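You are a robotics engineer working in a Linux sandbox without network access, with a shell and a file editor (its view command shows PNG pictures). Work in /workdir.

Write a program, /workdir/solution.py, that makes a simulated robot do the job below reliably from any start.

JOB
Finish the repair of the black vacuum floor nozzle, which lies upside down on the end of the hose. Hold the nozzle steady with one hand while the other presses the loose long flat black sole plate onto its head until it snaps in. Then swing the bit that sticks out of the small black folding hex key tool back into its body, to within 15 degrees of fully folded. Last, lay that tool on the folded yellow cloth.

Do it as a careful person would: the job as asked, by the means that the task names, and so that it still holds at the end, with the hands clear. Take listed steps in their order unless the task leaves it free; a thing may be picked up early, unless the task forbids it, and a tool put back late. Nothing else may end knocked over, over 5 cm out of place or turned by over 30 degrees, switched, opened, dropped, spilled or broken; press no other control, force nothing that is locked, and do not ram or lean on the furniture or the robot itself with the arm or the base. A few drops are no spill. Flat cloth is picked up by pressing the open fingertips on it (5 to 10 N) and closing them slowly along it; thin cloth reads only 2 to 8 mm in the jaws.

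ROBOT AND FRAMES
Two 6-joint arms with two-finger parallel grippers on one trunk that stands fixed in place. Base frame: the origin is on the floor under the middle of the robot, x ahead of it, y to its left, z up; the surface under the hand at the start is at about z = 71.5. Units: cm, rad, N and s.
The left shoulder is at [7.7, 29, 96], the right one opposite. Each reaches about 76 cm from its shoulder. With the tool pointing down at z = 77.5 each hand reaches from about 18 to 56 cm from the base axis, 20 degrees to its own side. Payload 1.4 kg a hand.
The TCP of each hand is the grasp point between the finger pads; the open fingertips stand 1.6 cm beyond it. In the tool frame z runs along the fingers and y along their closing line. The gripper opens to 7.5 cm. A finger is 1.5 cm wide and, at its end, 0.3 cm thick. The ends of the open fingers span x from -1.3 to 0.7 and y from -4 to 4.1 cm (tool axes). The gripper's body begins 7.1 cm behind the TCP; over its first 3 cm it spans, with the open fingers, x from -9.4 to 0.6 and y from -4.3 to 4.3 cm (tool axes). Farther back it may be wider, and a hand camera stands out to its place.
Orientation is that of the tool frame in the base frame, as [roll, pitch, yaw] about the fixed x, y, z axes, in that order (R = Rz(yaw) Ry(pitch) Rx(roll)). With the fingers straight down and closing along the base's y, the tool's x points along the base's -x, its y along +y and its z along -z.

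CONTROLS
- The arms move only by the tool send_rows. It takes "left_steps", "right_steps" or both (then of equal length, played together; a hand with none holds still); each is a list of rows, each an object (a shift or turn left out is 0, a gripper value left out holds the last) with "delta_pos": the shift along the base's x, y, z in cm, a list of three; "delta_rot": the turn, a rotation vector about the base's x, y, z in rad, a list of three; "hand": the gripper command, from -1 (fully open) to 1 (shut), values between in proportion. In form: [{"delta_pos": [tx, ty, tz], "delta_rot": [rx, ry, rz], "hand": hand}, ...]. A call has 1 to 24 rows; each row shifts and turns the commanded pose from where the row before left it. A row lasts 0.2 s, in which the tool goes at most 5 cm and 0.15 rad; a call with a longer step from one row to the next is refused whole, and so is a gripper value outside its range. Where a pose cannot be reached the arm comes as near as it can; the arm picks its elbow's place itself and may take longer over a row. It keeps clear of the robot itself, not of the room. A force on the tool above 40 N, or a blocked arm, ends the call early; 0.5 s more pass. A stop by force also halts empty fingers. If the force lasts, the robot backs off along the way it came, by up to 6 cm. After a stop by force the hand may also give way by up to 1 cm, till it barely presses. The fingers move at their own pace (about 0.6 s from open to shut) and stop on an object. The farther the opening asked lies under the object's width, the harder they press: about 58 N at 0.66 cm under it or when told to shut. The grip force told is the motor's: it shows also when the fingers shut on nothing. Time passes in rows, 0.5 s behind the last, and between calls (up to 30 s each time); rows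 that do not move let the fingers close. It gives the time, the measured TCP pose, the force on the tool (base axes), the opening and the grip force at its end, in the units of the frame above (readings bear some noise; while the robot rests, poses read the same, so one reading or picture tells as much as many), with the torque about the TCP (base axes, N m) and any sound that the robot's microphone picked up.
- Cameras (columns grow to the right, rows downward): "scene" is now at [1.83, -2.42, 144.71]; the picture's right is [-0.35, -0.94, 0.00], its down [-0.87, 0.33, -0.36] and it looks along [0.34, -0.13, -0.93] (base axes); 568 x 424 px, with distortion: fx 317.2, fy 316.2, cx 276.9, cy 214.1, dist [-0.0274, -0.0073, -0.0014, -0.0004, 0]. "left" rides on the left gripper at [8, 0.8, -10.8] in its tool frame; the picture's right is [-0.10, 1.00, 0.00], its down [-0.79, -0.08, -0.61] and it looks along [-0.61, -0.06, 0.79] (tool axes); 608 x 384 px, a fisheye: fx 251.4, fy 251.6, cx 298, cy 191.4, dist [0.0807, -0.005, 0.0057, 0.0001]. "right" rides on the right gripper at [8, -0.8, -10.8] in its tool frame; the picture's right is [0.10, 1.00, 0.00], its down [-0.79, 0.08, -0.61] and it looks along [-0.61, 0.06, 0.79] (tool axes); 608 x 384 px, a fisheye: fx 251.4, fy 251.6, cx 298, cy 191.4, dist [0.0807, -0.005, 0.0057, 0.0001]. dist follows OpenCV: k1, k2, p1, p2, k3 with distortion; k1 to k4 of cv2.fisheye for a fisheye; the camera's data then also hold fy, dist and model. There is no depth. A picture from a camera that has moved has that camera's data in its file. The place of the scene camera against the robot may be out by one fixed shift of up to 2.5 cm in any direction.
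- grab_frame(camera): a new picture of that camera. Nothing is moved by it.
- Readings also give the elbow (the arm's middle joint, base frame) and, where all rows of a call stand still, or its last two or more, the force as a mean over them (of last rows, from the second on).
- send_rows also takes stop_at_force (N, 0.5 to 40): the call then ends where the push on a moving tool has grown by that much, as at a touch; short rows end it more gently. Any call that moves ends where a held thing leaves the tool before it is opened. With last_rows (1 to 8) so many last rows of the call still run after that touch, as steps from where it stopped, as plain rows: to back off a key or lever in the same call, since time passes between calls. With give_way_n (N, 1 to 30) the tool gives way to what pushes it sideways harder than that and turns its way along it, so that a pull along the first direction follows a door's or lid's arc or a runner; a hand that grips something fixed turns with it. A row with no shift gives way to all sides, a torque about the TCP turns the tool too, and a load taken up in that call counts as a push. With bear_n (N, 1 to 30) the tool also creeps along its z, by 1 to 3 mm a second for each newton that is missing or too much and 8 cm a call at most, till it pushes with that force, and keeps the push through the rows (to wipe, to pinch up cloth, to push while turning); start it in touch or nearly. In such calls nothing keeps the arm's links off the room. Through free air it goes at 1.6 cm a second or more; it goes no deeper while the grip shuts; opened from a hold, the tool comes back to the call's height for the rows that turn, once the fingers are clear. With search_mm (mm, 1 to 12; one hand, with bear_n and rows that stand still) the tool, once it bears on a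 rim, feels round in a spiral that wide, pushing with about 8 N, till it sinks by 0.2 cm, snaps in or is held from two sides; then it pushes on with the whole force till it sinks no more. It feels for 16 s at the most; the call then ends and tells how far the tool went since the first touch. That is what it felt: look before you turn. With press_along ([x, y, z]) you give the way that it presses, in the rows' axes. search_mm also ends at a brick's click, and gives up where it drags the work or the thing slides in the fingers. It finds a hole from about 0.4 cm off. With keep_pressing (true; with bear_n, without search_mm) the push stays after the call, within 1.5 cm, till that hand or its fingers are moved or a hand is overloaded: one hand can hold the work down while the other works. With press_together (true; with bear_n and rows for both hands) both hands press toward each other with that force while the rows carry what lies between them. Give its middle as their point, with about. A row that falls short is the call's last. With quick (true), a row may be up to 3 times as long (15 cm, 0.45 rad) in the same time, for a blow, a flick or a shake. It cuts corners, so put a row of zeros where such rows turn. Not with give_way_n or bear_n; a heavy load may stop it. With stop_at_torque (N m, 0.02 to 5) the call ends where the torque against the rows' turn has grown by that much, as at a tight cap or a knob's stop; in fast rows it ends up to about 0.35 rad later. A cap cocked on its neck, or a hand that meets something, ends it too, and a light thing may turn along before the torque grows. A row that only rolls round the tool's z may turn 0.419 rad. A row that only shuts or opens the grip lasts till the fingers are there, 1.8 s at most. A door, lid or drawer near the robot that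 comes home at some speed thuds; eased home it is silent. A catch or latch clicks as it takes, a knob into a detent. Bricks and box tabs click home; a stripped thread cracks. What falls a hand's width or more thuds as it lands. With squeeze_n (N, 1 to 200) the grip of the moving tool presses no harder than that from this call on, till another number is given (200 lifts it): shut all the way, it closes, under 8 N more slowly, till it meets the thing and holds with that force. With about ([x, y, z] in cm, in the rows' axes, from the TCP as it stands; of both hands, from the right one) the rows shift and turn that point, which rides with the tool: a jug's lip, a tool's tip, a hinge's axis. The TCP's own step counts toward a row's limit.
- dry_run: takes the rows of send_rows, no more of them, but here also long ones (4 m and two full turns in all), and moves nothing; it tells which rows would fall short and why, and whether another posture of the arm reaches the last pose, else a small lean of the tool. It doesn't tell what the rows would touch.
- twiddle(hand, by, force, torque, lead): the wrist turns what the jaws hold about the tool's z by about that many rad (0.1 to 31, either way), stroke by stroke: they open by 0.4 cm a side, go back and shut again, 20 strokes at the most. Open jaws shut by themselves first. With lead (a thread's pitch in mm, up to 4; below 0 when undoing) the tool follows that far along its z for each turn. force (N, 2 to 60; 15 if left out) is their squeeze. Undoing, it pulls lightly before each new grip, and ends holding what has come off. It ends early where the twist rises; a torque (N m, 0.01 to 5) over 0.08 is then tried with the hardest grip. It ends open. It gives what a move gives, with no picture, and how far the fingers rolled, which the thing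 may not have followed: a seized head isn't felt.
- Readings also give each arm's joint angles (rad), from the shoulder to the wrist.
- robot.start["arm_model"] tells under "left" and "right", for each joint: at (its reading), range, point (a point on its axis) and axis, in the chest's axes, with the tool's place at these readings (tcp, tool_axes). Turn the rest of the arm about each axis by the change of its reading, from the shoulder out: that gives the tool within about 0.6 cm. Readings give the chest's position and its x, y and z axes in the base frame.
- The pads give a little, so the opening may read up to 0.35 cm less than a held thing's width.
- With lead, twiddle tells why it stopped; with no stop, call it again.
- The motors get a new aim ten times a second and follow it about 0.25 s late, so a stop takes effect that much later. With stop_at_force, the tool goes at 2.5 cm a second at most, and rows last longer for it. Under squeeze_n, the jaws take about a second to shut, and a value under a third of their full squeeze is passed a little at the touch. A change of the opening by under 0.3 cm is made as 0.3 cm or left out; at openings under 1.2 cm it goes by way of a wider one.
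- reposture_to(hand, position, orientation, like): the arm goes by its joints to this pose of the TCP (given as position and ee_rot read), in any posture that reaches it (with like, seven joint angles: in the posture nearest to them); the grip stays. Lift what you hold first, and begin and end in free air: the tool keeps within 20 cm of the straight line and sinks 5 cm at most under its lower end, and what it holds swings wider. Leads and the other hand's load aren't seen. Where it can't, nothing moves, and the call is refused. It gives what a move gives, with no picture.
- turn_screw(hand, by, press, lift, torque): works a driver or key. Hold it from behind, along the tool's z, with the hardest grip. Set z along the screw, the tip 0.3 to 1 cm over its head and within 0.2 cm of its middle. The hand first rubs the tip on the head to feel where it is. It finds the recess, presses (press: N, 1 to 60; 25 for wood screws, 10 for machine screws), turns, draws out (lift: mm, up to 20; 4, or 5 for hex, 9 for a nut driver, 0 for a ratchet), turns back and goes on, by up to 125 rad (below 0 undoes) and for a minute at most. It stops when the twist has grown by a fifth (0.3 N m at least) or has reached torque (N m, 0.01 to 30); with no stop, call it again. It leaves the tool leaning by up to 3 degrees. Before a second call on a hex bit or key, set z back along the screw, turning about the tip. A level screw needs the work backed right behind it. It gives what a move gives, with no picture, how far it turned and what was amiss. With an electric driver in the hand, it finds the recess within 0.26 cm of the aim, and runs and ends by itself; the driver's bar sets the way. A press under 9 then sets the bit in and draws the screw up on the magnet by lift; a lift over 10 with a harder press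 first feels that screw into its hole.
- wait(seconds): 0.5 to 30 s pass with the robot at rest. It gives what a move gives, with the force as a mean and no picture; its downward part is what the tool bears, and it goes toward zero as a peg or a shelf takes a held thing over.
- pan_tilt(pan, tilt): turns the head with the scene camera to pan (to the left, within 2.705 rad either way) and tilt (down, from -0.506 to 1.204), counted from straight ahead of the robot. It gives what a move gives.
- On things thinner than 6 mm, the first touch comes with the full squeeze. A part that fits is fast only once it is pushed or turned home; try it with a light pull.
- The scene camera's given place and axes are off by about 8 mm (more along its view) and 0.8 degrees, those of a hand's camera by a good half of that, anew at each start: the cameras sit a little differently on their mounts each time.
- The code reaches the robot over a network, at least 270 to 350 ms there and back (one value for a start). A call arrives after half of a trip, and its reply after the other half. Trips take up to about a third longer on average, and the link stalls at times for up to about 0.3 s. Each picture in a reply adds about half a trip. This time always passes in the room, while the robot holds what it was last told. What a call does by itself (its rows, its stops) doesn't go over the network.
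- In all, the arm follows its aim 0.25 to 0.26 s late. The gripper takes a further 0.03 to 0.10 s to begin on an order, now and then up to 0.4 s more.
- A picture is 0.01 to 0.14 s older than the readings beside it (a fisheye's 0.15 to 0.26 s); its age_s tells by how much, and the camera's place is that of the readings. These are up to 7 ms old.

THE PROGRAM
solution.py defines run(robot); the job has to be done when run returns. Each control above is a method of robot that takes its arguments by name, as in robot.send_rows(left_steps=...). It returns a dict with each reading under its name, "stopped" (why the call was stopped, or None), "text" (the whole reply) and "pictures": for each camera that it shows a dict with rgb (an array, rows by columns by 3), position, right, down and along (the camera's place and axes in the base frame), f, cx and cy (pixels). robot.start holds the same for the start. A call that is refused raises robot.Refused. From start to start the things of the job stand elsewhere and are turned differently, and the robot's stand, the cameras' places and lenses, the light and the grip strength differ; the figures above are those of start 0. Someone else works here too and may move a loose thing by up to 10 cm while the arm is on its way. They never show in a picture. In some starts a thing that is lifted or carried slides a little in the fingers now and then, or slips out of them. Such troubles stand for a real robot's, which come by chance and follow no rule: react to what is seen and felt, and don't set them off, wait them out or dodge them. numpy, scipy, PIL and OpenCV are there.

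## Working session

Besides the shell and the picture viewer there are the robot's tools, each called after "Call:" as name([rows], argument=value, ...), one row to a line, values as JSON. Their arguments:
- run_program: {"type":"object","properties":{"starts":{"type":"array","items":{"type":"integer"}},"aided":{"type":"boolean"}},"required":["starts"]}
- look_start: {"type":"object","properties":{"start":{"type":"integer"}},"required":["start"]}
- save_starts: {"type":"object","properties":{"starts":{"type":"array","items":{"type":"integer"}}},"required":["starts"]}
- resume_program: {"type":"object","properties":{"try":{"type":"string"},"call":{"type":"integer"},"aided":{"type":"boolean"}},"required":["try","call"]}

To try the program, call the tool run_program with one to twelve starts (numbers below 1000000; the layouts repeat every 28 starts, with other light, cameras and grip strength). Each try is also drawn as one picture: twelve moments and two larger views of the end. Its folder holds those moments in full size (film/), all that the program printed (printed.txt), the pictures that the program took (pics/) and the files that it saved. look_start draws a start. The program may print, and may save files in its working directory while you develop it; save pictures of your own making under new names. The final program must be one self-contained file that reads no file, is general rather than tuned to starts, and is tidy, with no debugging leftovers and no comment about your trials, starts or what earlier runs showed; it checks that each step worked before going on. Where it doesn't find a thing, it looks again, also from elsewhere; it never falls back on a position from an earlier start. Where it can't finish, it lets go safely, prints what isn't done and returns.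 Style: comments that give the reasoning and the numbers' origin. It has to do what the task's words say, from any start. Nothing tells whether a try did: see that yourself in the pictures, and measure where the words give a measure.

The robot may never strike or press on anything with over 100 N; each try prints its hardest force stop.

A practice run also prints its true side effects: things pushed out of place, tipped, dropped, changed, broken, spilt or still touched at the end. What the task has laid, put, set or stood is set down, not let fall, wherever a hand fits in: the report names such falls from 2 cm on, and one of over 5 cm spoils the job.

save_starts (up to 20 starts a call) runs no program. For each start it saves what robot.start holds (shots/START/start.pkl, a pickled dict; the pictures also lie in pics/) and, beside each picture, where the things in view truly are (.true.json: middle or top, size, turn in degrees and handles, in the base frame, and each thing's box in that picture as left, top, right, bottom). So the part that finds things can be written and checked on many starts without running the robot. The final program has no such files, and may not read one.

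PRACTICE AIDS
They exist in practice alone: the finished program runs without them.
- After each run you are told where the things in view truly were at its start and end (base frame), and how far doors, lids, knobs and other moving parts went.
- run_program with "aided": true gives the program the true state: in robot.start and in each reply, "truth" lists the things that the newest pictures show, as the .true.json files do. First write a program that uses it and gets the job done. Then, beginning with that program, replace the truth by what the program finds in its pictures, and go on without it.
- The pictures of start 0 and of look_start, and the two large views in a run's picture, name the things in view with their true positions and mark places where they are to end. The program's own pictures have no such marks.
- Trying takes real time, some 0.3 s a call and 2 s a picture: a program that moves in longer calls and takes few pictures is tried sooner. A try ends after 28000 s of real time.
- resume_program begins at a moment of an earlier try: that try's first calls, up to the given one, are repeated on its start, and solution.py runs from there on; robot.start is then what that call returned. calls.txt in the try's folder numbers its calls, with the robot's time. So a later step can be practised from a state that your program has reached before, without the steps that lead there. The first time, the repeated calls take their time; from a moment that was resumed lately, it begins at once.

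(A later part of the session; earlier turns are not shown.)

Call:
run_program(starts=[71067,71068,71069,71070,71071,71072,71073,71074,71075])

```text
start 71067: the program ran to its end; ended at 472 s after 302 calls; force stops 0; side effects: none; picture: runs/083_start71067/film.png
truly, at the start (base frame, cm): vacuum floor nozzle middle [45.2, 2.1, 73.5], turned 105.0 degrees; nozzle head middle [53.7, 6.5, 72.8], turned to 0.0 degrees (shut -14.0, open 14.0); fold-out cross-head bit middle [53.1, -23.9, 72.5], turned to 178.0 degrees (shut 0.0, open 180.0); folding hex key tool middle [55.6, -19.3, 72.6], turned 153.0 degrees; folded cleaning cloth middle [39.6, -24.0, 72.5], turned -135.0 degrees; steel parts dish middle [44.2, -40.7, 72.3], turned -131.0 degrees; vacuum hose handle middle [30.8, -9.4, 73.4], turned 105.0 degrees; plastic chip middle [15.2, -22.7, 71.6], turned -165.0 degrees; far nozzle wheel middle [51.4, -0.5, 74.4], turned to 0.0 degrees (shut 0.0, open 360.0); near nozzle wheel middle [46.4, 6.9, 74.4], turned to 0.0 degrees (shut 0.0, open 360.0); black hand vacuum plug middle [71.1, -28.6, 73.4], turned 110.0 degrees
truly, at the end (base frame, cm): vacuum floor nozzle middle [45.1, 2.6, 73.5], turned 105.0 degrees; nozzle head middle [53.5, 7.1, 72.8], turned to -0.0 degrees (shut -14.0, open 14.0); fold-out cross-head bit middle [37.9, -24.3, 74.3], turned to 11.6 degrees (shut 0.0, open 180.0); folding hex key tool middle [39.3, -24.1, 74.6], turned 109.0 degrees; folded cleaning cloth middle [39.0, -24.4, 72.5], turned -133.0 degrees; three millimetre hex key middle [37.0, -23.8, 74.7], turned to 0.2 degrees (shut 0.0, open 180.0); steel parts dish middle [44.2, -40.7, 72.3], turned -131.0 degrees; six millimetre hex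 key middle [41.1, -22.8, 74.6], turned to 0.9 degrees (shut 0.0, open 180.0); vacuum hose handle middle [30.8, -9.0, 73.4], turned 106.0 degrees; near nozzle wheel middle [46.2, 7.5, 74.4], turned to -0.0 degrees (shut 0.0, open 360.0)
truly, parts that move: nozzle head turns from -14 (shut) to 14 (open) degrees: 0 at the start, 0 to 0 on the way, -0 at the end; fold-out cross-head bit turns from 0 (shut) to 180 (open) degrees: 178 at the start, 11 to 178.9 on the way, 11.6 at the end; far nozzle wheel turns from 0 (shut) to 360 (open) degrees: 0 at the start, 0 to 0 on the way, -0 at the end; near nozzle wheel turns from 0 (shut) to 360 (open) degrees: 0 at the start, 0 to 0 on the way, -0 at the end; two millimetre hex key turns from 0 (shut) to 180 (open) degrees: 0 at the start, 0 to 0.2 on the way, 0.2 at the end; six millimetre hex key turns from 0 (shut) to 180 (open) degrees: 0 at the start, 0 to 0.9 on the way, 0.9 at the end; five millimetre hex key turns from 0 (shut) to 180 (open) degrees: 0 at the start, 0 to 1.3 on the way, 1.3 at the end; fan speed knob turns from 0 (shut) to 100 (open) degrees: 0 at the start, 0 to 0 on the way, 0 at the end
laying the tool on the cloth: stopped in row 7 (right hand): the held thing left the tool; the commanded pose is now the measured one
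laying the tool on the cloth: the hex key tool did not lie flat
Done: the sole plate is snapped in, and the folded tool lies on the cloth.

start 71068: the program ran to its end; ended at 378 s after 244 calls; force stops 0; side effects: none; picture: runs/083_start71068/film.png
truly, at the start (base frame, cm): vacuum floor nozzle middle [45.2, 2.1, 73.5], turned 105.0 degrees; nozzle head middle [53.7, 6.5, 72.8], turned to 0.0 degrees (shut -14.0, open 14.0); fold-out cross-head bit middle [49.9, -14.4, 72.5], turned to 178.0 degrees (shut 0.0, open 180.0); folding hex key tool middle [54.3, -17.4, 72.6], turned 58.0 degrees; folded cleaning cloth middle [39.6, -24.0, 72.5], turned -135.0 degrees; vacuum hose handle middle [30.8, -9.4, 73.4], turned 105.0 degrees; plastic chip middle [15.2, -22.7, 71.6], turned -165.0 degrees; steel parts dish middle [44.2, -40.7, 72.3], turned -131.0 degrees; far nozzle wheel middle [51.4, -0.5, 74.4], turned to 0.0 degrees (shut 0.0, open 360.0); near nozzle wheel middle [46.4, 6.9, 74.4], turned to 0.0 degrees (shut 0.0, open 360.0); black hand vacuum plug middle [71.1, -28.6, 73.4], turned 110.0 degrees
truly, at the end (base frame, cm): vacuum floor nozzle middle [45.2, 2.5, 73.5], turned 104.0 degrees; nozzle head middle [53.8, 6.7, 72.8], turned to -0.0 degrees (shut -14.0, open 14.0); fold-out cross-head bit middle [37.8, -24.3, 74.3], turned to 12.0 degrees (shut 0.0, open 180.0); folding hex key tool middle [39.2, -24.2, 74.6], turned 102.0 degrees; folded cleaning cloth middle [39.6, -24.0, 72.5], turned -135.0 degrees; steel parts dish middle [44.2, -40.7, 72.3], turned -131.0 degrees; three millimetre hex key middle [36.9, -23.7, 74.7], turned to 0.1 degrees (shut 0.0, open 180.0); six millimetre hex key middle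 [41.1, -23.2, 74.7], turned to 0.1 degrees (shut 0.0, open 180.0); vacuum hose handle middle [30.8, -9.0, 73.4], turned 106.0 degrees; near nozzle wheel middle [46.5, 7.3, 74.4], turned to 0.1 degrees (shut 0.0, open 360.0)
truly, parts that move: nozzle head turns from -14 (shut) to 14 (open) degrees: 0 at the start, -0.6 to 0.4 on the way, -0 at the end; fold-out cross-head bit turns from 0 (shut) to 180 (open) degrees: 178 at the start, 11.9 to 180 on the way, 12 at the end; far nozzle wheel turns from 0 (shut) to 360 (open) degrees: 0 at the start, 0 to 0.1 on the way, 0.1 at the end; near nozzle wheel turns from 0 (shut) to 360 (open) degrees: 0 at the start, 0 to 0.1 on the way, 0.1 at the end; three millimetre hex key turns from 0 (shut) to 180 (open) degrees: 0 at the start, 0 to 0.1 on the way, 0.1 at the end; two millimetre hex key turns from 0 (shut) to 180 (open) degrees: 0 at the start, 0 to 0.1 on the way, 0.1 at the end; six millimetre hex key turns from 0 (shut) to 180 (open) degrees: 0 at the start, 0 to 0.1 on the way, 0.1 at the end; five millimetre hex key turns from 0 (shut) to 180 (open) degrees: 0 at the start, 0 to 0.1 on the way, 0.1 at the end
laying the tool on the cloth: the hex key tool has slid in the fingers
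Done: the sole plate is snapped in, and the folded tool lies on the cloth.

start 71069: the program ran to its end; ended at 382 s after 239 calls; force stops 0; side effects: none; picture: runs/083_start71069/film.png
truly, at the start (base frame, cm): vacuum floor nozzle middle [45.2, 2.1, 73.5], turned 105.0 degrees; nozzle head middle [53.7, 6.5, 72.8], turned to 0.0 degrees (shut -14.0, open 14.0); folding hex key tool middle [56.2, -13.2, 72.6], turned -150.0 degrees; folded cleaning cloth middle [39.6, -24.0, 72.5], turned -135.0 degrees; near nozzle wheel middle [46.4, 6.9, 74.4], turned to 0.0 degrees (shut 0.0, open 360.0); far nozzle wheel middle [51.4, -0.5, 74.4], turned to 0.0 degrees (shut 0.0, open 360.0); vacuum hose handle middle [30.8, -9.4, 73.4], turned 105.0 degrees; nozzle sole plate middle [63.0, 14.9, 72.0], turned -135.0 degrees; six millimetre hex key middle [54.7, -11.7, 72.7], turned to 0.0 degrees (shut 0.0, open 180.0); five millimetre hex key middle [55.4, -11.3, 72.7], turned to 0.0 degrees (shut 0.0, open 180.0); steel parts dish middle [44.2, -40.7, 72.3], turned -131.0 degrees; hand vacuum dust cup middle [75.1, 10.9, 76.8], turned -140.0 degrees; clear-handled screwdriver middle [76.3, 17.2, 72.0], turned -144.0 degrees
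truly, at the end (base frame, cm): vacuum floor nozzle middle [45.3, 2.2, 73.5], turned 105.0 degrees; nozzle head middle [53.8, 6.6, 72.8], turned to -0.0 degrees (shut -14.0, open 14.0); fold-out cross-head bit middle [37.6, -23.8, 74.3], turned to 12.9 degrees (shut 0.0, open 180.0); folding hex key tool middle [39.0, -23.7, 74.6], turned 100.0 degrees; folded cleaning cloth middle [39.6, -24.0, 72.5], turned -135.0 degrees; two millimetre hex key middle [37.1, -25.0, 74.7], turned to 0.1 degrees (shut 0.0, open 180.0); steel parts dish middle [44.2, -40.7, 72.3], turned -131.0 degrees; three millimetre hex key middle [36.8, -23.2, 74.7], turned to 0.1 degrees (shut 0.0, open 180.0); four millimetre hex key middle [41.2, -24.3, 74.7], turned to 0.1 degrees (shut 0.0, open 180.0); five millimetre hex key middle [41.1, -23.7, 74.7], turned to 0.1 degrees (shut 0.0, open 180.0); six millimetre hex key middle [41.0, -22.8, 74.7], turned to 0.1 degrees (shut 0.0, open 180.0); plastic chip middle [15.2, -22.7, 71.6], turned -165.0 degrees; vacuum hose handle middle [30.9, -9.3, 73.4], turned 105.0 degrees
truly, parts that move: nozzle head turns from -14 (shut) to 14 (open) degrees: 0 at the start, 0 to 0.1 on the way, -0 at the end; near nozzle wheel turns from 0 (shut) to 360 (open) degrees: 0 at the start, 0 to 0 on the way, 0 at the end; far nozzle wheel turns from 0 (shut) to 360 (open) degrees: 0 at the start, 0 to 0 on the way, 0 at the end; six millimetre hex key turns from 0 (shut) to 180 (open) degrees: 0 at the start, 0 to 0.1 on the way, 0.1 at the end; five millimetre hex key turns from 0 (shut) to 180 (open) degrees: 0 at the start, 0 to 0.1 on the way, 0.1 at the end; fold-out cross-head bit turns from 0 (shut) to 180 (open) degrees: 178 at the start, 12.8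 to 178.6 on the way, 12.9 at the end; four millimetre hex key turns from 0 (shut) to 180 (open) degrees: 0 at the start, 0 to 0.1 on the way, 0.1 at the end; three millimetre hex key turns from 0 (shut) to 180 (open) degrees: 0 at the start, 0 to 0.1 on the way, 0.1 at the end
Done: the sole plate is snapped in, and the folded tool lies on the cloth.

start 71070: the program ran to its end; ended at 355 s after 228 calls; force stops 0; side effects: none; picture: runs/083_start71070/film.png
truly, at the start (base frame, cm): vacuum floor nozzle middle [48.8, -1.5, 73.5], turned 105.0 degrees; nozzle head middle [57.2, 2.9, 72.8], turned to 0.0 degrees (shut -14.0, open 14.0); fold-out cross-head bit middle [51.7, -20.1, 72.5], turned to 178.0 degrees (shut 0.0, open 180.0); folding hex key tool middle [56.8, -18.8, 72.6], turned 106.0 degrees; folded cleaning cloth middle [43.1, -27.6, 72.5], turned -135.0 degrees; vacuum hose handle middle [34.3, -13.0, 73.4], turned 105.0 degrees; plastic chip middle [18.7, -26.2, 71.6], turned -165.0 degrees; steel parts dish middle [47.7, -44.2, 72.3], turned -131.0 degrees; far nozzle wheel middle [54.9, -4.0, 74.4], turned to 0.0 degrees (shut 0.0, open 360.0); near nozzle wheel middle [49.9, 3.4, 74.4], turned to 0.0 degrees (shut 0.0, open 360.0); black hand vacuum plug middle [74.6, -32.2, 73.4], turned 110.0 degrees
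truly, at the end (base frame, cm): vacuum floor nozzle middle [48.6, -0.9, 73.5], turned 105.0 degrees; nozzle head middle [57.1, 3.5, 72.8], turned to -0.0 degrees (shut -14.0, open 14.0); folding hex key tool middle [43.2, -28.2, 74.6], turned -84.0 degrees; folded cleaning cloth middle [43.1, -28.0, 72.5], turned -135.0 degrees; six millimetre hex key middle [41.2, -29.0, 74.7], turned to 0.2 degrees (shut 0.0, open 180.0); five millimetre hex key middle [41.1, -28.1, 74.7], turned to 0.2 degrees (shut 0.0, open 180.0); four millimetre hex key middle [41.0, -27.5, 74.7], turned to 0.2 degrees (shut 0.0, open 180.0); steel parts dish middle [47.7, -44.2, 72.3], turned -131.0 degrees; vacuum hose handle middle [34.3, -12.6, 73.4], turned 106.0 degrees
truly, parts that move: nozzle head turns from -14 (shut) to 14 (open) degrees: 0 at the start, 0 to 0 on the way, -0 at the end; fold-out cross-head bit turns from 0 (shut) to 180 (open) degrees: 178 at the start, 12.7 to 179.7 on the way, 12.8 at the end; far nozzle wheel turns from 0 (shut) to 360 (open) degrees: 0 at the start, 0 to 0 on the way, 0 at the end; near nozzle wheel turns from 0 (shut) to 360 (open) degrees: 0 at the start, 0 to 0 on the way, 0 at the end; two millimetre hex key turns from 0 (shut) to 180 (open) degrees: 0 at the start, 0 to 0.2 on the way, 0.2 at the end; hand vacuum switch turns from -11 (shut) to 11 (open) degrees: -11 at the start, -11 to -11 on the way, -11 at the end; fan speed knob turns from 0 (shut) to 100 (open) degrees: 0 at the start, 0 to 0 on the way, 0 at the end; three millimetre hex key turns from 0 (shut) to 180 (open) degrees: 0 at the start, 0 to 0.2 on the way, 0.2 at the end
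Done: the sole plate is snapped in, and the folded tool lies on the cloth.

start 71071: the program ran to its end; ended at 394 s after 238 calls; force stops 0; side effects: none; picture: runs/083_start71071/film.png
truly, at the start (base frame, cm): vacuum floor nozzle middle [45.2, 2.1, 73.5], turned 105.0 degrees; nozzle head middle [53.7, 6.5, 72.8], turned to 0.0 degrees (shut -14.0, open 14.0); folding hex key tool middle [54.7, -12.9, 72.6], turned -51.0 degrees; folded cleaning cloth middle [39.6, -24.0, 72.5], turned -135.0 degrees; vacuum hose handle middle [30.8, -9.4, 73.4], turned 105.0 degrees; far nozzle wheel middle [51.4, -0.5, 74.4], turned to 0.0 degrees (shut 0.0, open 360.0); steel parts dish middle [44.2, -40.7, 72.3], turned -131.0 degrees; near nozzle wheel middle [46.4, 6.9, 74.4], turned to 0.0 degrees (shut 0.0, open 360.0)
truly, at the end (base frame, cm): vacuum floor nozzle middle [45.4, 2.1, 73.5], turned 104.0 degrees; nozzle head middle [53.9, 6.3, 72.8], turned to -0.0 degrees (shut -14.0, open 14.0); fold-out cross-head bit middle [37.3, -23.8, 74.3], turned to 12.4 degrees (shut 0.0, open 180.0); folding hex key tool middle [38.7, -23.8, 74.6], turned 99.0 degrees; folded cleaning cloth middle [39.6, -23.9, 72.5], turned -135.0 degrees; two millimetre hex key middle [36.8, -25.0, 74.7], turned to 0.1 degrees (shut 0.0, open 180.0); steel parts dish middle [44.2, -40.7, 72.3], turned -131.0 degrees; three millimetre hex key middle [36.5, -23.2, 74.7], turned to 0.1 degrees (shut 0.0, open 180.0); five millimetre hex key middle [40.9, -23.7, 74.7], turned to 0.1 degrees (shut 0.0, open 180.0); six millimetre hex key middle [40.7, -22.9, 74.7], turned to 0.1 degrees (shut 0.0, open 180.0); vacuum hose handle middle [30.9, -9.3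, 73.4], turned 105.0 degrees
truly, parts that move: nozzle head turns from -14 (shut) to 14 (open) degrees: 0 at the start, 0 to 0 on the way, -0 at the end; far nozzle wheel turns from 0 (shut) to 360 (open) degrees: 0 at the start, 0 to 0 on the way, 0 at the end; near nozzle wheel turns from 0 (shut) to 360 (open) degrees: 0 at the start, 0 to 0 on the way, 0 at the end; fold-out cross-head bit turns from 0 (shut) to 180 (open) degrees: 178 at the start, 12.3 to 180 on the way, 12.4 at the end; six millimetre hex key turns from 0 (shut) to 180 (open) degrees: 0 at the start, 0 to 0.1 on the way, 0.1 at the end; five millimetre hex key turns from 0 (shut) to 180 (open) degrees: 0 at the start, 0 to 0.1 on the way, 0.1 at the end; fan speed knob turns from 0 (shut) to 100 (open) degrees: 0 at the start, 0 to 0 on the way, 0 at the end; two millimetre hex key turns from 0 (shut) to 180 (open) degrees: 0 at the start, 0 to 0.1 on the way, 0.1 at the end
snapping the sole plate in: stopped in row 5 (left hand): the held thing left the tool; the commanded pose is now the measured one
Done: the sole plate is snapped in, and the folded tool lies on the cloth.

start 71072: the program ran to its end; ended at 631 s after 413 calls; force stops 0; side effects: none; picture: runs/083_start71072/film.png
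truly, at the start (base frame, cm): vacuum floor nozzle middle [35.5, -1.5, 73.5], turned 150.0 degrees; nozzle head middle [38.4, 7.6, 72.8], turned to 0.0 degrees (shut -14.0, open 14.0); fold-out cross-head bit middle [51.8, -1.5, 72.5], turned to 178.0 degrees (shut 0.0, open 180.0); folding hex key tool middle [51.6, -6.8, 72.6], turned 0.0 degrees; folded cleaning cloth middle [50.0, -24.0, 72.5], turned -90.0 degrees; vacuum hose handle middle [33.4, -19.9, 73.4], turned 150.0 degrees; near nozzle wheel middle [32.9, 2.7, 74.4], turned to 0.0 degrees (shut 0.0, open 360.0); nozzle sole plate middle [39.0, 20.1, 72.0], turned -90.0 degrees; far nozzle wheel middle [41.7, 1.0, 74.4], turned to 0.0 degrees (shut 0.0, open 360.0); six millimetre hex key middle [52.2, -8.9, 72.7], turned to 0.0 degrees (shut 0.0, open 180.0); hand vacuum switch middle [58.9, 25.0, 86.4], turned to -11.0 degrees (shut -11.0, open 11.0); hand vacuum dust cup middle [50.4, 25.8, 76.8], turned -95.0 degrees; dust cup release button middle [58.8, 22.4, 82.6], slid to -0.0 (shut 0.0, open 0.3); fan speed knob middle [53.0, 39.4, 97.5], turned to 0.0 degrees (shut 0.0, open 100.0); clear-handled screwdriver middle [46.8, 31.1, 72.0], turned -99.0 degrees; steel parts dish middle [65.0, -32.5, 72.3], turned -86.0 degrees
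truly, at the end (base frame, cm): vacuum floor nozzle middle [35.5, -1.5, 73.5], turned 150.0 degrees; nozzle head middle [38.3, 7.6, 72.8], turned to -0.0 degrees (shut -14.0, open 14.0); fold-out cross-head bit middle [47.8, -9.3, 72.5], turned to 177.6 degrees (shut 0.0, open 180.0); folding hex key tool middle [45.9, -4.4, 72.6], turned -156.0 degrees; folded cleaning cloth middle [50.0, -24.0, 72.5], turned -90.0 degrees; fan speed knob middle [53.0, 39.4, 97.5], turned to 0.0 degrees (shut 0.0, open 100.0); fan front grille middle [54.5, 45.2, 87.0], turned -91.0 degrees; black dusting brush attachment middle [43.2, 49.9, 73.4], turned -86.0 degrees; clear-handled screwdriver middle [46.8, 31.1, 72.0], turned -99.0 degrees; black-handled paint brush middle [46.0, 43.7, 72.1], turned -89.0 degrees; vacuum hose handle middle [33.4, -19.9, 73.4], turned 150.0 degrees; fan rotor middle [58.7, 45.2, 87.0], turned to -0.0 degrees (shut 0.0, open 360.0); yellow desk fan middle [60.2, 45.1, 86.2], turned -91.0 degrees; hand vacuum dust cup middle [50.4, 25.8, 76.8], turned -95.0 degrees; hand vacuum switch middle [58.9, 25.0, 86.4], turned to -11.0 degrees (shut -11.0, open 11.0); dust cup release button middle [58.8, 22.4, 82.6], slid to -0.0 (shut 0.0, open 0.3)
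truly, parts that move: nozzle head turns from -14 (shut) to 14 (open) degrees: 0 at the start, -0.1 to 0 on the way, -0 at the end; fold-out cross-head bit turns from 0 (shut) to 180 (open) degrees: 178 at the start, 177.6 to 178 on the way, 177.6 at the end; near nozzle wheel turns from 0 (shut) to 360 (open) degrees: 0 at the start, 0 to 0 on the way, 0 at the end; far nozzle wheel turns from 0 (shut) to 360 (open) degrees: 0 at the start, 0 to 0 on the way, 0 at the end; six millimetre hex key turns from 0 (shut) to 180 (open) degrees: 0 at the start, 0 to 0.1 on the way, 0.1 at the end; hand vacuum switch turns from -11 (shut) to 11 (open) degrees: -11 at the start, -11 to -11 on the way, -11 at the end; dust cup release button slides from 0 (shut) to 3 (open) mm: -0 at the start, -0 to -0 on the way, -0 at the end; fan speed knob turns from 0 (shut) to 100 (open) degrees: 0 at the start, 0 to 0 on the way, 0 at the end
folding the bit: the hex key tool has slid in the fingers
folding the bit: the hex key tool is no longer where the right hand saw it
folding the bit: the hex key tool is no longer where the right hand saw it
folding the bit: the hex key tool is no longer where the right hand saw it
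folding the bit: the hex key tool is no longer where the right hand saw it
folding the bit: the right hand is held 1.0 cm off its goal
folding the bit: the hex key tool is no longer where the right hand saw it
folding the bit: the hex key tool is no longer where the right hand saw it
folding the bit: the hex key tool is no longer where the right hand saw it
folding the bit: the hex key tool is no longer where the right hand saw it
Not done: folding the bit, laying the tool on the cloth.

start 71073: the program ran to its end; ended at 427 s after 265 calls; force stops 0; side effects: none; picture: runs/083_start71073/film.png
truly, at the start (base frame, cm): vacuum floor nozzle middle [45.2, 2.1, 73.5], turned 105.0 degrees; nozzle head middle [53.7, 6.5, 72.8], turned to 0.0 degrees (shut -14.0, open 14.0); folding hex key tool middle [62.5, -10.3, 72.6], turned -11.0 degrees; folded cleaning cloth middle [39.6, -24.0, 72.5], turned -135.0 degrees; vacuum hose handle middle [30.8, -9.4, 73.4], turned 105.0 degrees; near nozzle wheel middle [46.4, 6.9, 74.4], turned to 0.0 degrees (shut 0.0, open 360.0); plastic chip middle [15.2, -22.7, 71.6], turned -165.0 degrees; far nozzle wheel middle [51.4, -0.5, 74.4], turned to 0.0 degrees (shut 0.0, open 360.0); steel parts dish middle [44.2, -40.7, 72.3], turned -131.0 degrees; nozzle sole plate middle [63.0, 14.9, 72.0], turned -135.0 degrees; black hand vacuum plug middle [71.1, -28.6, 73.4], turned 110.0 degrees
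truly, at the end (base frame, cm): vacuum floor nozzle middle [45.2, 2.3, 73.5], turned 105.0 degrees; nozzle head middle [53.6, 6.7, 72.8], turned to -0.0 degrees (shut -14.0, open 14.0); fold-out cross-head bit middle [37.2, -24.5, 74.3], turned to 12.8 degrees (shut 0.0, open 180.0); folding hex key tool middle [38.6, -24.4, 74.6], turned 102.0 degrees; folded cleaning cloth middle [39.6, -24.0, 72.5], turned -135.0 degrees; two millimetre hex key middle [36.8, -25.7, 74.7], turned to 0.2 degrees (shut 0.0, open 180.0); steel parts dish middle [44.2, -40.7, 72.3], turned -131.0 degrees; three millimetre hex key middle [36.4, -23.9, 74.7], turned to 0.2 degrees (shut 0.0, open 180.0); five millimetre hex key middle [40.7, -24.3, 74.7], turned to 0.2 degrees (shut 0.0, open 180.0); six millimetre hex key middle [40.6, -23.4, 74.7], turned to 0.2 degrees (shut 0.0, open 180.0); plastic chip middle [15.2, -22.7, 71.6], turned -165.0 degrees; vacuum hose handle middle [30.8, -9.3, 73.4], turned 105.0 degrees
truly, parts that move: nozzle head turns from -14 (shut) to 14 (open) degrees: 0 at the start, 0 to 0 on the way, -0 at the end; near nozzle wheel turns from 0 (shut) to 360 (open) degrees: 0 at the start, 0 to 0 on the way, 0 at the end; far nozzle wheel turns from 0 (shut) to 360 (open) degrees: 0 at the start, 0 to 0 on the way, 0 at the end; fold-out cross-head bit turns from 0 (shut) to 180 (open) degrees: 178 at the start, 12.7 to 178.1 on the way, 12.8 at the end; hand vacuum switch turns from -11 (shut) to 11 (open) degrees: -11 at the start, -11 to -11 on the way, -11 at the end; three millimetre hex key turns from 0 (shut) to 180 (open) degrees: 0 at the start, 0 to 0.2 on the way, 0.2 at the end; five millimetre hex key turns from 0 (shut) to 180 (open) degrees: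 0 at the start, 0 to 0.2 on the way, 0.2 at the end; six millimetre hex key turns from 0 (shut) to 180 (open) degrees: 0 at the start, 0 to 0.2 on the way, 0.2 at the end
Done: the sole plate is snapped in, and the folded tool lies on the cloth.

start 71074: the program ran to its end; ended at 507 s after 315 calls; force stops 0; side effects: none; picture: runs/083_start71074/film.png
truly, at the start (base frame, cm): vacuum floor nozzle middle [45.2, 2.1, 73.5], turned 105.0 degrees; nozzle head middle [53.7, 6.5, 72.8], turned to 0.0 degrees (shut -14.0, open 14.0); fold-out cross-head bit middle [59.4, -19.1, 72.5], turned to 178.0 degrees (shut 0.0, open 180.0); folding hex key tool middle [58.9, -13.8, 72.6], turned -172.0 degrees; folded cleaning cloth middle [39.6, -24.0, 72.5], turned -135.0 degrees; vacuum hose handle middle [30.8, -9.4, 73.4], turned 105.0 degrees; steel parts dish middle [44.2, -40.7, 72.3], turned -131.0 degrees; far nozzle wheel middle [51.4, -0.5, 74.4], turned to 0.0 degrees (shut 0.0, open 360.0); near nozzle wheel middle [46.4, 6.9, 74.4], turned to 0.0 degrees (shut 0.0, open 360.0)
truly, at the end (base frame, cm): vacuum floor nozzle middle [45.2, 2.4, 73.5], turned 104.0 degrees; nozzle head middle [53.8, 6.6, 72.8], turned to -0.0 degrees (shut -14.0, open 14.0); folding hex key tool middle [39.4, -24.4, 74.6], turned -79.0 degrees; folded cleaning cloth middle [39.7, -24.4, 72.5], turned -135.0 degrees; six millimetre hex key middle [37.5, -25.4, 74.7], turned to 0.2 degrees (shut 0.0, open 180.0); five millimetre hex key middle [37.3, -24.5, 74.7], turned to 0.2 degrees (shut 0.0, open 180.0); steel parts dish middle [44.2, -40.7, 72.3], turned -131.0 degrees; four millimetre hex key middle [37.2, -23.8, 74.7], turned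 to 0.2 degrees (shut 0.0, open 180.0); plastic chip middle [15.2, -22.7, 71.6], turned -165.0 degrees; vacuum hose handle middle [30.8, -9.1, 73.4], turned 106.0 degrees; near nozzle wheel middle [46.5, 7.2, 74.4], turned to -0.0 degrees (shut 0.0, open 360.0)
truly, parts that move: nozzle head turns from -14 (shut) to 14 (open) degrees: 0 at the start, -0.1 to 0.3 on the way, -0 at the end; fold-out cross-head bit turns from 0 (shut) to 180 (open) degrees: 178 at the start, 12.7 to 180 on the way, 12.8 at the end; far nozzle wheel turns from 0 (shut) to 360 (open) degrees: 0 at the start, 0 to 0 on the way, -0 at the end; near nozzle wheel turns from 0 (shut) to 360 (open) degrees: 0 at the start, 0 to 0 on the way, -0 at the end; hand vacuum switch turns from -11 (shut) to 11 (open) degrees: -11 at the start, -11 to -11 on the way, -11 at the end; fan speed knob turns from 0 (shut) to 100 (open) degrees: 0 at the start, 0 to 0 on the way, 0 at the end; six millimetre hex key turns from 0 (shut) to 180 (open) degrees: 0 at the start, 0 to 0.2 on the way, 0.2 at the end; five millimetre hex key turns from 0 (shut) to 180 (open) degrees: 0 at the start, 0 to 0.2 on the way, 0.2 at the end
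folding the bit: the bit still sticks out
Done: the sole plate is snapped in, and the folded tool lies on the cloth.

start 71075: the program ran to its end; ended at 334 s after 199 calls; force stops 0; side effects: none; picture: runs/083_start71075/film.png
truly, at the start (base frame, cm): vacuum floor nozzle middle [41.7, -1.5, 73.5], turned 105.0 degrees; nozzle head middle [50.2, 2.9, 72.8], turned to 0.0 degrees (shut -14.0, open 14.0); folding hex key tool middle [54.7, -16.0, 72.6], turned -50.0 degrees; folded cleaning cloth middle [36.1, -27.6, 72.5], turned -135.0 degrees; near nozzle wheel middle [42.9, 3.4, 74.4], turned to 0.0 degrees (shut 0.0, open 360.0); vacuum hose handle middle [27.3, -13.0, 73.4], turned 105.0 degrees; far nozzle wheel middle [47.9, -4.0, 74.4], turned to 0.0 degrees (shut 0.0, open 360.0); six millimetre hex key middle [53.5, -17.9, 72.7], turned to 0.0 degrees (shut 0.0, open 180.0); steel parts dish middle [40.7, -44.2, 72.3], turned -131.0 degrees; nozzle sole plate middle [59.5, 11.4, 72.0], turned -135.0 degrees; black hand vacuum plug middle [67.5, -32.2, 73.4], turned 110.0 degrees; hand vacuum dust cup middle [71.6, 7.3, 76.8], turned -140.0 degrees
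truly, at the end (base frame, cm): vacuum floor nozzle middle [41.7, -1.3, 73.5], turned 105.0 degrees; nozzle head middle [50.1, 3.1, 72.8], turned to -0.0 degrees (shut -14.0, open 14.0); fold-out cross-head bit middle [33.4, -28.0, 74.3], turned to 12.9 degrees (shut 0.0, open 180.0); folding hex key tool middle [34.8, -28.1, 74.6], turned 95.0 degrees; folded cleaning cloth middle [36.1, -27.6, 72.5], turned -135.0 degrees; two millimetre hex key middle [32.8, -29.2, 74.7], turned to 0.1 degrees (shut 0.0, open 180.0); three millimetre hex key middle [32.6, -27.3, 74.7], turned to 0.1 degrees (shut 0.0, open 180.0); five millimetre hex key middle [36.9, -28.2, 74.7], turned to 0.1 degrees (shut 0.0, open 180.0); steel parts dish middle [40.7, -44.2, 72.3], turned -131.0 degrees; six millimetre hex key middle [36.9, -27.3, 74.7], turned to 0.1 degrees (shut 0.0, open 180.0); vacuum hose handle middle [27.3, -12.9, 73.4], turned 105.0 degrees
truly, parts that move: nozzle head turns from -14 (shut) to 14 (open) degrees: 0 at the start, 0 to 0.1 on the way, -0 at the end; near nozzle wheel turns from 0 (shut) to 360 (open) degrees: 0 at the start, 0 to 0 on the way, 0 at the end; far nozzle wheel turns from 0 (shut) to 360 (open) degrees: 0 at the start, 0 to 0 on the way, 0 at the end; six millimetre hex key turns from 0 (shut) to 180 (open) degrees: 0 at the start, 0 to 0.1 on the way, 0.1 at the end; fold-out cross-head bit turns from 0 (shut) to 180 (open) degrees: 178 at the start, 12.8 to 180 on the way, 12.9 at the end; five millimetre hex key turns from 0 (shut) to 180 (open) degrees: 0 at the start, 0 to 0.1 on the way, 0.1 at the end; four millimetre hex key turns from 0 (shut) to 180 (open) degrees: 0 at the start, 0 to 0.1 on the way, 0.1 at the end; three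 millimetre hex key turns from 0 (shut) to 180 (open) degrees: 0 at the start, 0 to 0.1 on the way, 0.1 at the end
Done: the sole plate is snapped in, and the folded tool lies on the cloth.
```

```bash
cd /workdir && ls runs/083_start71072 && cat runs/083_start71072/printed.txt && ls runs/083_start71072/pics | grep -v json | tr '\n' ' ' && sed -n 95,420p runs/083_start71072/calls.txt | cut -c1-160
```

```text
calls.txt
film
film.png
pics
printed.txt
solution.py
folding the bit: the hex key tool has slid in the fingers
folding the bit: the hex key tool is no longer where the right hand saw it
folding the bit: the hex key tool is no longer where the right hand saw it
folding the bit: the hex key tool is no longer where the right hand saw it
folding the bit: the hex key tool is no longer where the right hand saw it
folding the bit: the right hand is held 1.0 cm off its goal
folding the bit: the hex key tool is no longer where the right hand saw it
folding the bit: the hex key tool is no longer where the right hand saw it
folding the bit: the hex key tool is no longer where the right hand saw it
folding the bit: the hex key tool is no longer where the right hand saw it
Not done: folding the bit, laying the tool on the cloth.
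000_left.png 000_right.png 000_scene.png 009_left.png 011_left.png 014_left.png 019_right.png 021_right.png 024_right.png 028_scene.png 030_scene.png 036_right.png 047_left.png 050_left.png 053_left.png 068_left.png 090_left.png 126_left.png 156_scene.png 158_scene.png 162_right.png 171_right.png 180_right.png 183_right.png 187_right.png 196_scene.png 198_scene.png 202_right.png 214_right.png 221_scene.png 223_scene.png 227_right.png 239_right.png 245_scene.png 247_scene.png 251_right.png 263_right.png 269_scene.png 271_scene.png 275_right.png 286_right.png 293_scene.png 295_scene.png 299_right.png 310_right.png 330_right.png 345_scene.png 347_scene.png 351_right.png 362_right.png 369_scene.png 371_scene.png 375_right.png 386_right.png 405_right.png 412_scene.png 414_scene.png 418_right.png 429_right.png 435_scene.png 437_scene.png 441_right.png 452_right.png 95 142.6 s send_rows
96 144.0 s send_rows
97 145.7 s send_rows
98 146.9 s send_rows
99 148.4 s send_rows
100 148.8 s dry_run
101 150.4 s send_rows
102 150.8 s grab_frame
103 151.5 s dry_run
104 154.0 s send_rows
105 155.7 s send_rows
106 157.1 s send_rows
107 158.5 s send_rows
108 159.7 s send_rows
109 161.0 s send_rows
110 162.3 s send_rows
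111 164.8 s send_rows
112 168.7 s send_rows
113 170.4 s send_rows
114 171.7 s send_rows
115 173.3 s send_rows
116 174.6 s send_rows
117 175.6 s reposture_to
118 177.0 s send_rows
119 178.7 s send_rows
120 179.9 s send_rows
121 181.0 s reposture_to
122 185.1 s send_rows
123 187.5 s send_rows
124 188.7 s send_rows
125 189.8 s reposture_to
126 195.5 s send_rows
127 196.9 s pan_tilt
128 197.3 s grab_frame
129 201.1 s pan_tilt
130 201.4 s grab_frame
131 203.6 s send_rows
132 204.0 s dry_run
133 209.3 s send_rows
134 209.6 s grab_frame
135 212.7 s dry_run
136 213.1 s dry_run
137 213.5 s dry_run
138 214.0 s dry_run
139 214.5 s dry_run
140 214.9 s dry_run
141 218.8 s send_rows
142 219.3 s grab_frame
143 221.1 s send_rows
144 222.4 s send_rows
145 223.6 s send_rows
146 224.9 s send_rows
147 226.2 s send_rows
148 227.8 s send_rows
149 230.1 s send_rows
150 230.6 s grab_frame
151 232.9 s send_rows
152 234.2 s send_rows
153 234.6 s grab_frame
154 240.5 s send_rows
155 243.2 s send_rows
156 243.5 s grab_frame
157 245.9 s send_rows
158 247.4 s send_rows
159 249.8 s send_rows
160 251.1 s send_rows
161 252.1 s reposture_to
162 257.0 s send_rows
163 258.3 s pan_tilt
164 258.7 s grab_frame
165 262.5 s pan_tilt
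166 262.9 s grab_frame
167 264.7 s send_rows
168 265.1 s dry_run
169 270.5 s send_rows
170 270.8 s grab_frame
171 273.9 s dry_run
172 274.3 s dry_run
173 274.7 s dry_run
174 275.2 s dry_run
175 275.6 s dry_run
176 276.0 s dry_run
177 276.4 s dry_run
178 276.9 s dry_run
179 277.4 s dry_run
180 282.2 s send_rows
181 282.6 s grab_frame
182 284.8 s send_rows
183 286.1 s send_rows
184 287.2 s reposture_to
185 291.9 s send_rows
186 293.4 s pan_tilt
187 293.8 s grab_frame
188 297.7 s pan_tilt
189 298.1 s grab_frame
190 299.6 s send_rows
191 299.9 s dry_run
192 305.4 s send_rows
193 305.8 s grab_frame
194 308.8 s dry_run
195 309.2 s dry_run
196 309.6 s dry_run
197 310.1 s dry_run
198 310.5 s dry_run
199 310.9 s dry_run
200 311.3 s dry_run
201 311.9 s dry_run
202 312.3 s dry_run
203 317.2 s send_rows
204 317.6 s grab_frame
205 319.7 s send_rows
206 320.9 s send_rows
207 322.1 s reposture_to
208 326.8 s send_rows
209 328.2 s pan_tilt
210 328.6 s grab_frame
211 332.5 s pan_tilt
212 332.9 s grab_frame
213 334.4 s send_rows
214 334.8 s dry_run
215 340.3 s send_rows
216 340.7 s grab_frame
217 343.7 s dry_run
218 344.1 s dry_run
219 344.5 s dry_run
220 344.9 s dry_run
221 345.3 s dry_run
222 345.6 s dry_run
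223 346.0 s dry_run
224 346.4 s dry_run
225 346.8 s dry_run
226 351.6 s send_rows
227 352.0 s grab_frame
228 354.2 s send_rows
229 355.4 s send_rows
230 356.5 s reposture_to
231 361.1 s send_rows
232 362.6 s pan_tilt
233 362.9 s grab_frame
234 366.8 s pan_tilt
235 367.3 s grab_frame
236 368.8 s send_rows
237 369.1 s dry_run
238 374.6 s send_rows
239 375.1 s grab_frame
240 378.1 s dry_run
241 378.4 s dry_run
242 378.8 s dry_run
243 379.2 s dry_run
244 379.6 s dry_run
245 380.0 s dry_run
246 380.4 s dry_run
247 380.8 s dry_run
248 381.2 s dry_run
249 386.1 s send_rows
250 386.4 s grab_frame
251 388.6 s send_rows
252 389.9 s send_rows
253 391.0 s reposture_to
254 395.9 s send_rows
255 397.2 s pan_tilt
256 397.6 s grab_frame
257 400.9 s pan_tilt
258 401.3 s grab_frame
259 402.8 s send_rows
260 403.1 s dry_run
261 408.7 s send_rows
262 409.1 s grab_frame
263 411.4 s dry_run
264 411.9 s dry_run
265 412.3 s dry_run
266 412.7 s dry_run
267 413.1 s dry_run
268 413.6 s dry_run
269 413.9 s dry_run
270 414.3 s dry_run
271 414.7 s dry_run
272 419.6 s send_rows
273 420.0 s grab_frame
274 421.9 s send_rows
275 423.1 s send_rows
276 424.5 s send_rows
277 425.8 s send_rows
278 427.1 s send_rows
279 428.4 s send_rows
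280 429.7 s send_rows
281 430.9 s send_rows
282 432.2 s send_rows
283 433.5 s send_rows
284 434.7 s send_rows
285 436.0 s send_rows
286 437.4 s send_rows
287 439.3 s send_rows
288 440.6 s send_rows
289 441.1 s dry_run
290 446.1 s send_rows
291 446.4 s grab_frame
292 449.1 s send_rows
293 450.4 s send_rows
294 451.7 s send_rows
295 453.6 s send_rows
296 455.9 s send_rows
297 457.0 s send_rows
298 458.9 s send_rows
299 460.1 s send_rows
300 461.8 s send_rows
301 463.1 s send_rows
302 464.2 s reposture_to
303 469.5 s send_rows
304 470.9 s pan_tilt
305 471.3 s grab_frame
306 474.6 s pan_tilt
307 474.9 s grab_frame
308 476.8 s send_rows
309 477.1 s dry_run
310 482.8 s send_rows
311 483.2 s grab_frame
312 485.5 s dry_run
313 485.9 s dry_run
314 486.3 s dry_run
315 486.7 s dry_run
316 487.1 s dry_run
317 487.6 s dry_run
318 488.0 s dry_run
319 488.5 s dry_run
320 488.9 s dry_run
321 494.0 s send_rows
322 494.3 s grab_frame
323 496.4 s send_rows
324 497.6 s send_rows
325 498.7 s reposture_to
326 503.6 s send_rows
327 505.1 s pan_tilt
328 505.5 s grab_frame
329 508.7 s pan_tilt
330 509.1 s grab_frame
331 510.5 s send_rows
332 510.9 s dry_run
333 516.6 s send_rows
334 517.0 s grab_frame
335 519.4 s dry_run
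336 519.8 s dry_run
337 520.2 s dry_run
338 520.7 s dry_run
339 521.0 s dry_run
340 521.4 s dry_run
341 521.8 s dry_run
342 522.3 s dry_run
343 522.7 s dry_run
344 527.9 s send_rows
345 528.2 s grab_frame
346 530.2 s send_rows
347 531.4 s send_rows
348 532.8 s send_rows
349 534.1 s send_rows
350 535.4 s send_rows
351 536.6 s send_rows
352 537.9 s send_rows
353 539.2 s send_rows
354 540.5 s send_rows
355 541.7 s send_rows
356 543.0 s send_rows
357 544.3 s send_rows
358 545.6 s send_rows
359 547.5 s send_rows
360 548.8 s send_rows
361 549.2 s dry_run
362 554.1 s send_rows
363 554.4 s grab_frame
364 556.8 s send_rows
365 558.1 s send_rows
366 559.1 s reposture_to
367 564.3 s send_rows
368 565.7 s pan_tilt
369 566.1 s grab_frame
370 569.3 s pan_tilt
371 569.6 s grab_frame
372 571.2 s send_rows
373 571.5 s dry_run
374 577.2 s send_rows
375 577.7 s grab_frame
376 580.0 s dry_run
377 580.4 s dry_run
378 580.8 s dry_run
379 581.1 s dry_run
380 581.5 s dry_run
381 581.9 s dry_run
382 582.3 s dry_run
383 582.7 s dry_run
384 583.1 s dry_run
385 587.9 s send_rows
386 588.3 s grab_frame
387 590.5 s send_rows
388 591.8 s send_rows
389 592.9 s reposture_to
390 597.7 s send_rows
391 599.1 s pan_tilt
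392 599.5 s grab_frame
393 602.7 s pan_tilt
394 603.0 s grab_frame
395 604.6 s send_rows
396 605.0 s dry_run
397 610.8 s send_rows
398 611.1 s grab_frame
399 613.5 s dry_run
400 613.9 s dry_run
401 614.3 s dry_run
402 614.6 s dry_run
403 615.0 s dry_run
404 615.4 s dry_run
405 615.8 s dry_run
406 616.2 s dry_run
407 616.6 s dry_run
408 621.5 s send_rows
409 621.8 s grab_frame
410 624.0 s send_rows
411 625.3 s send_rows
412 626.4 s reposture_to
413 631.1 s send_rows
```

View /workdir/runs/083_start71072/film.png

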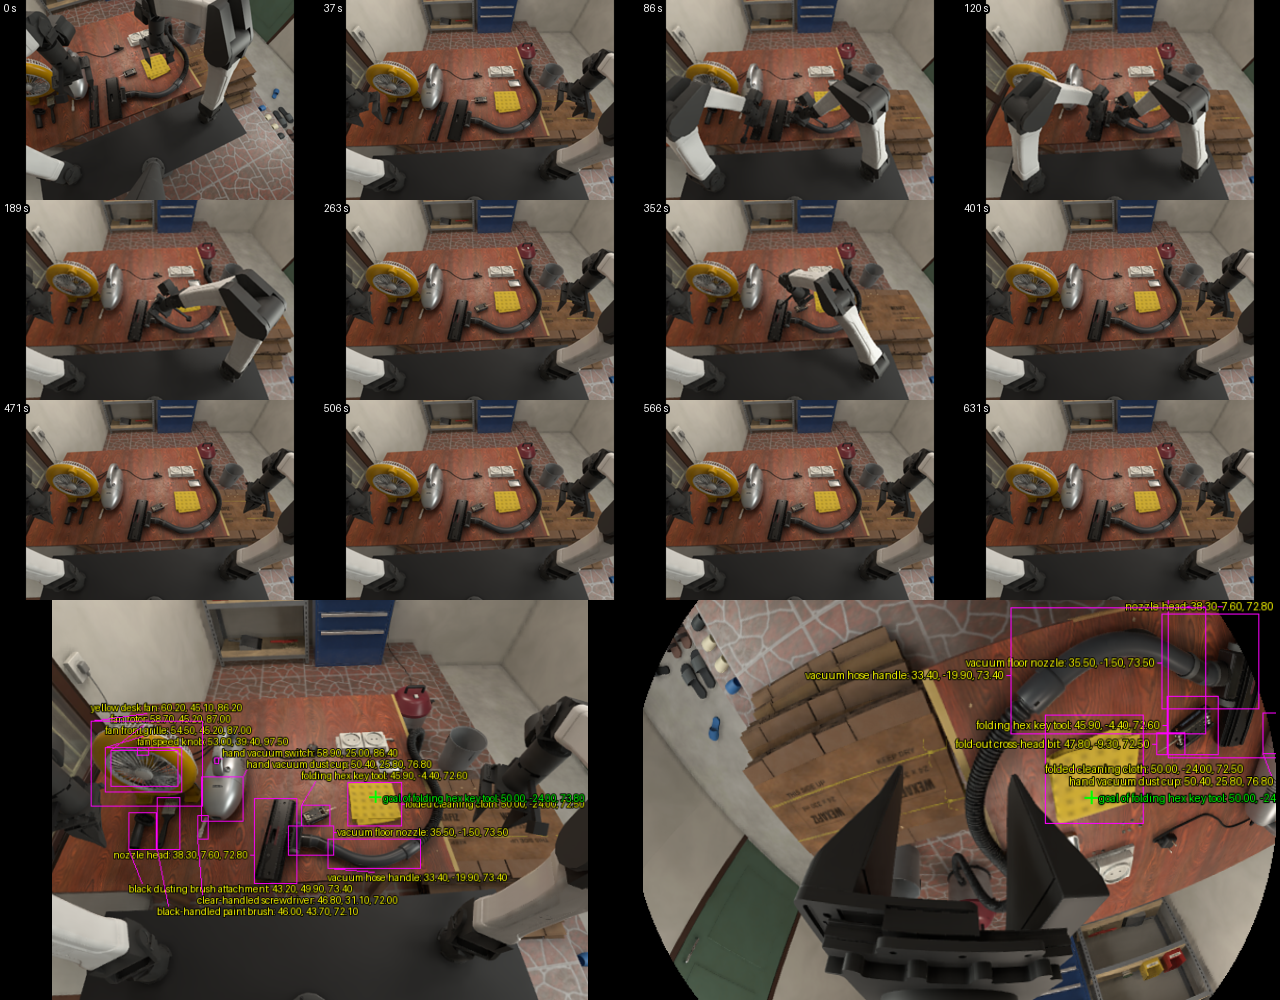

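```bash
cd /workdir; ls src dev; wc -l src/*
```

```text
dev:
c1.py
cal1.py
cal2.py
cal3.py
calib.py
calib2.py
calls.py
e1.py
e2.py
e3.py
e4.py
e5.py
e6.py
e7.py
e8.py
ed.py
ends.py
final.sh
fing.py
fmodel.py
g1.py
heldz.py
holdset.pkl
ident.py
jt.py
leads.py
letin.py
lg.py
lib.py
mk.sh
mk2.sh
mkres.py
mkset.py
mont.py
moved.py
moves.py
nolid.py
p1.py
r0.py
r1.py
r10.py
r11.py
r2.py
r3.py
r4.py
r5.py
r6.py
r7.py
r8.py
r9.py
reach.py
res.py
res8.sh
roommap.py
rows.py
scn.py
scn2.py
show.py
slides.py
slips.py
sp.py
spot.py
spy.py
st0.py
sum.py
sv.py
toolset.pkl
tooltop.py
top2.py
topset.pkl
vn.py
vt.py

src:
10_base.py
20_arm.py
30_shapes.py
40_vision.py
50_find.py
60_plate.py
70_tool.py
80_cloth.py
90_run.py
   90 src/10_base.py
  230 src/20_arm.py
   74 src/30_shapes.py
  344 src/40_vision.py
  127 src/50_find.py
  244 src/60_plate.py
  286 src/70_tool.py
   41 src/80_cloth.py
   43 src/90_run.py
 1479 total
```

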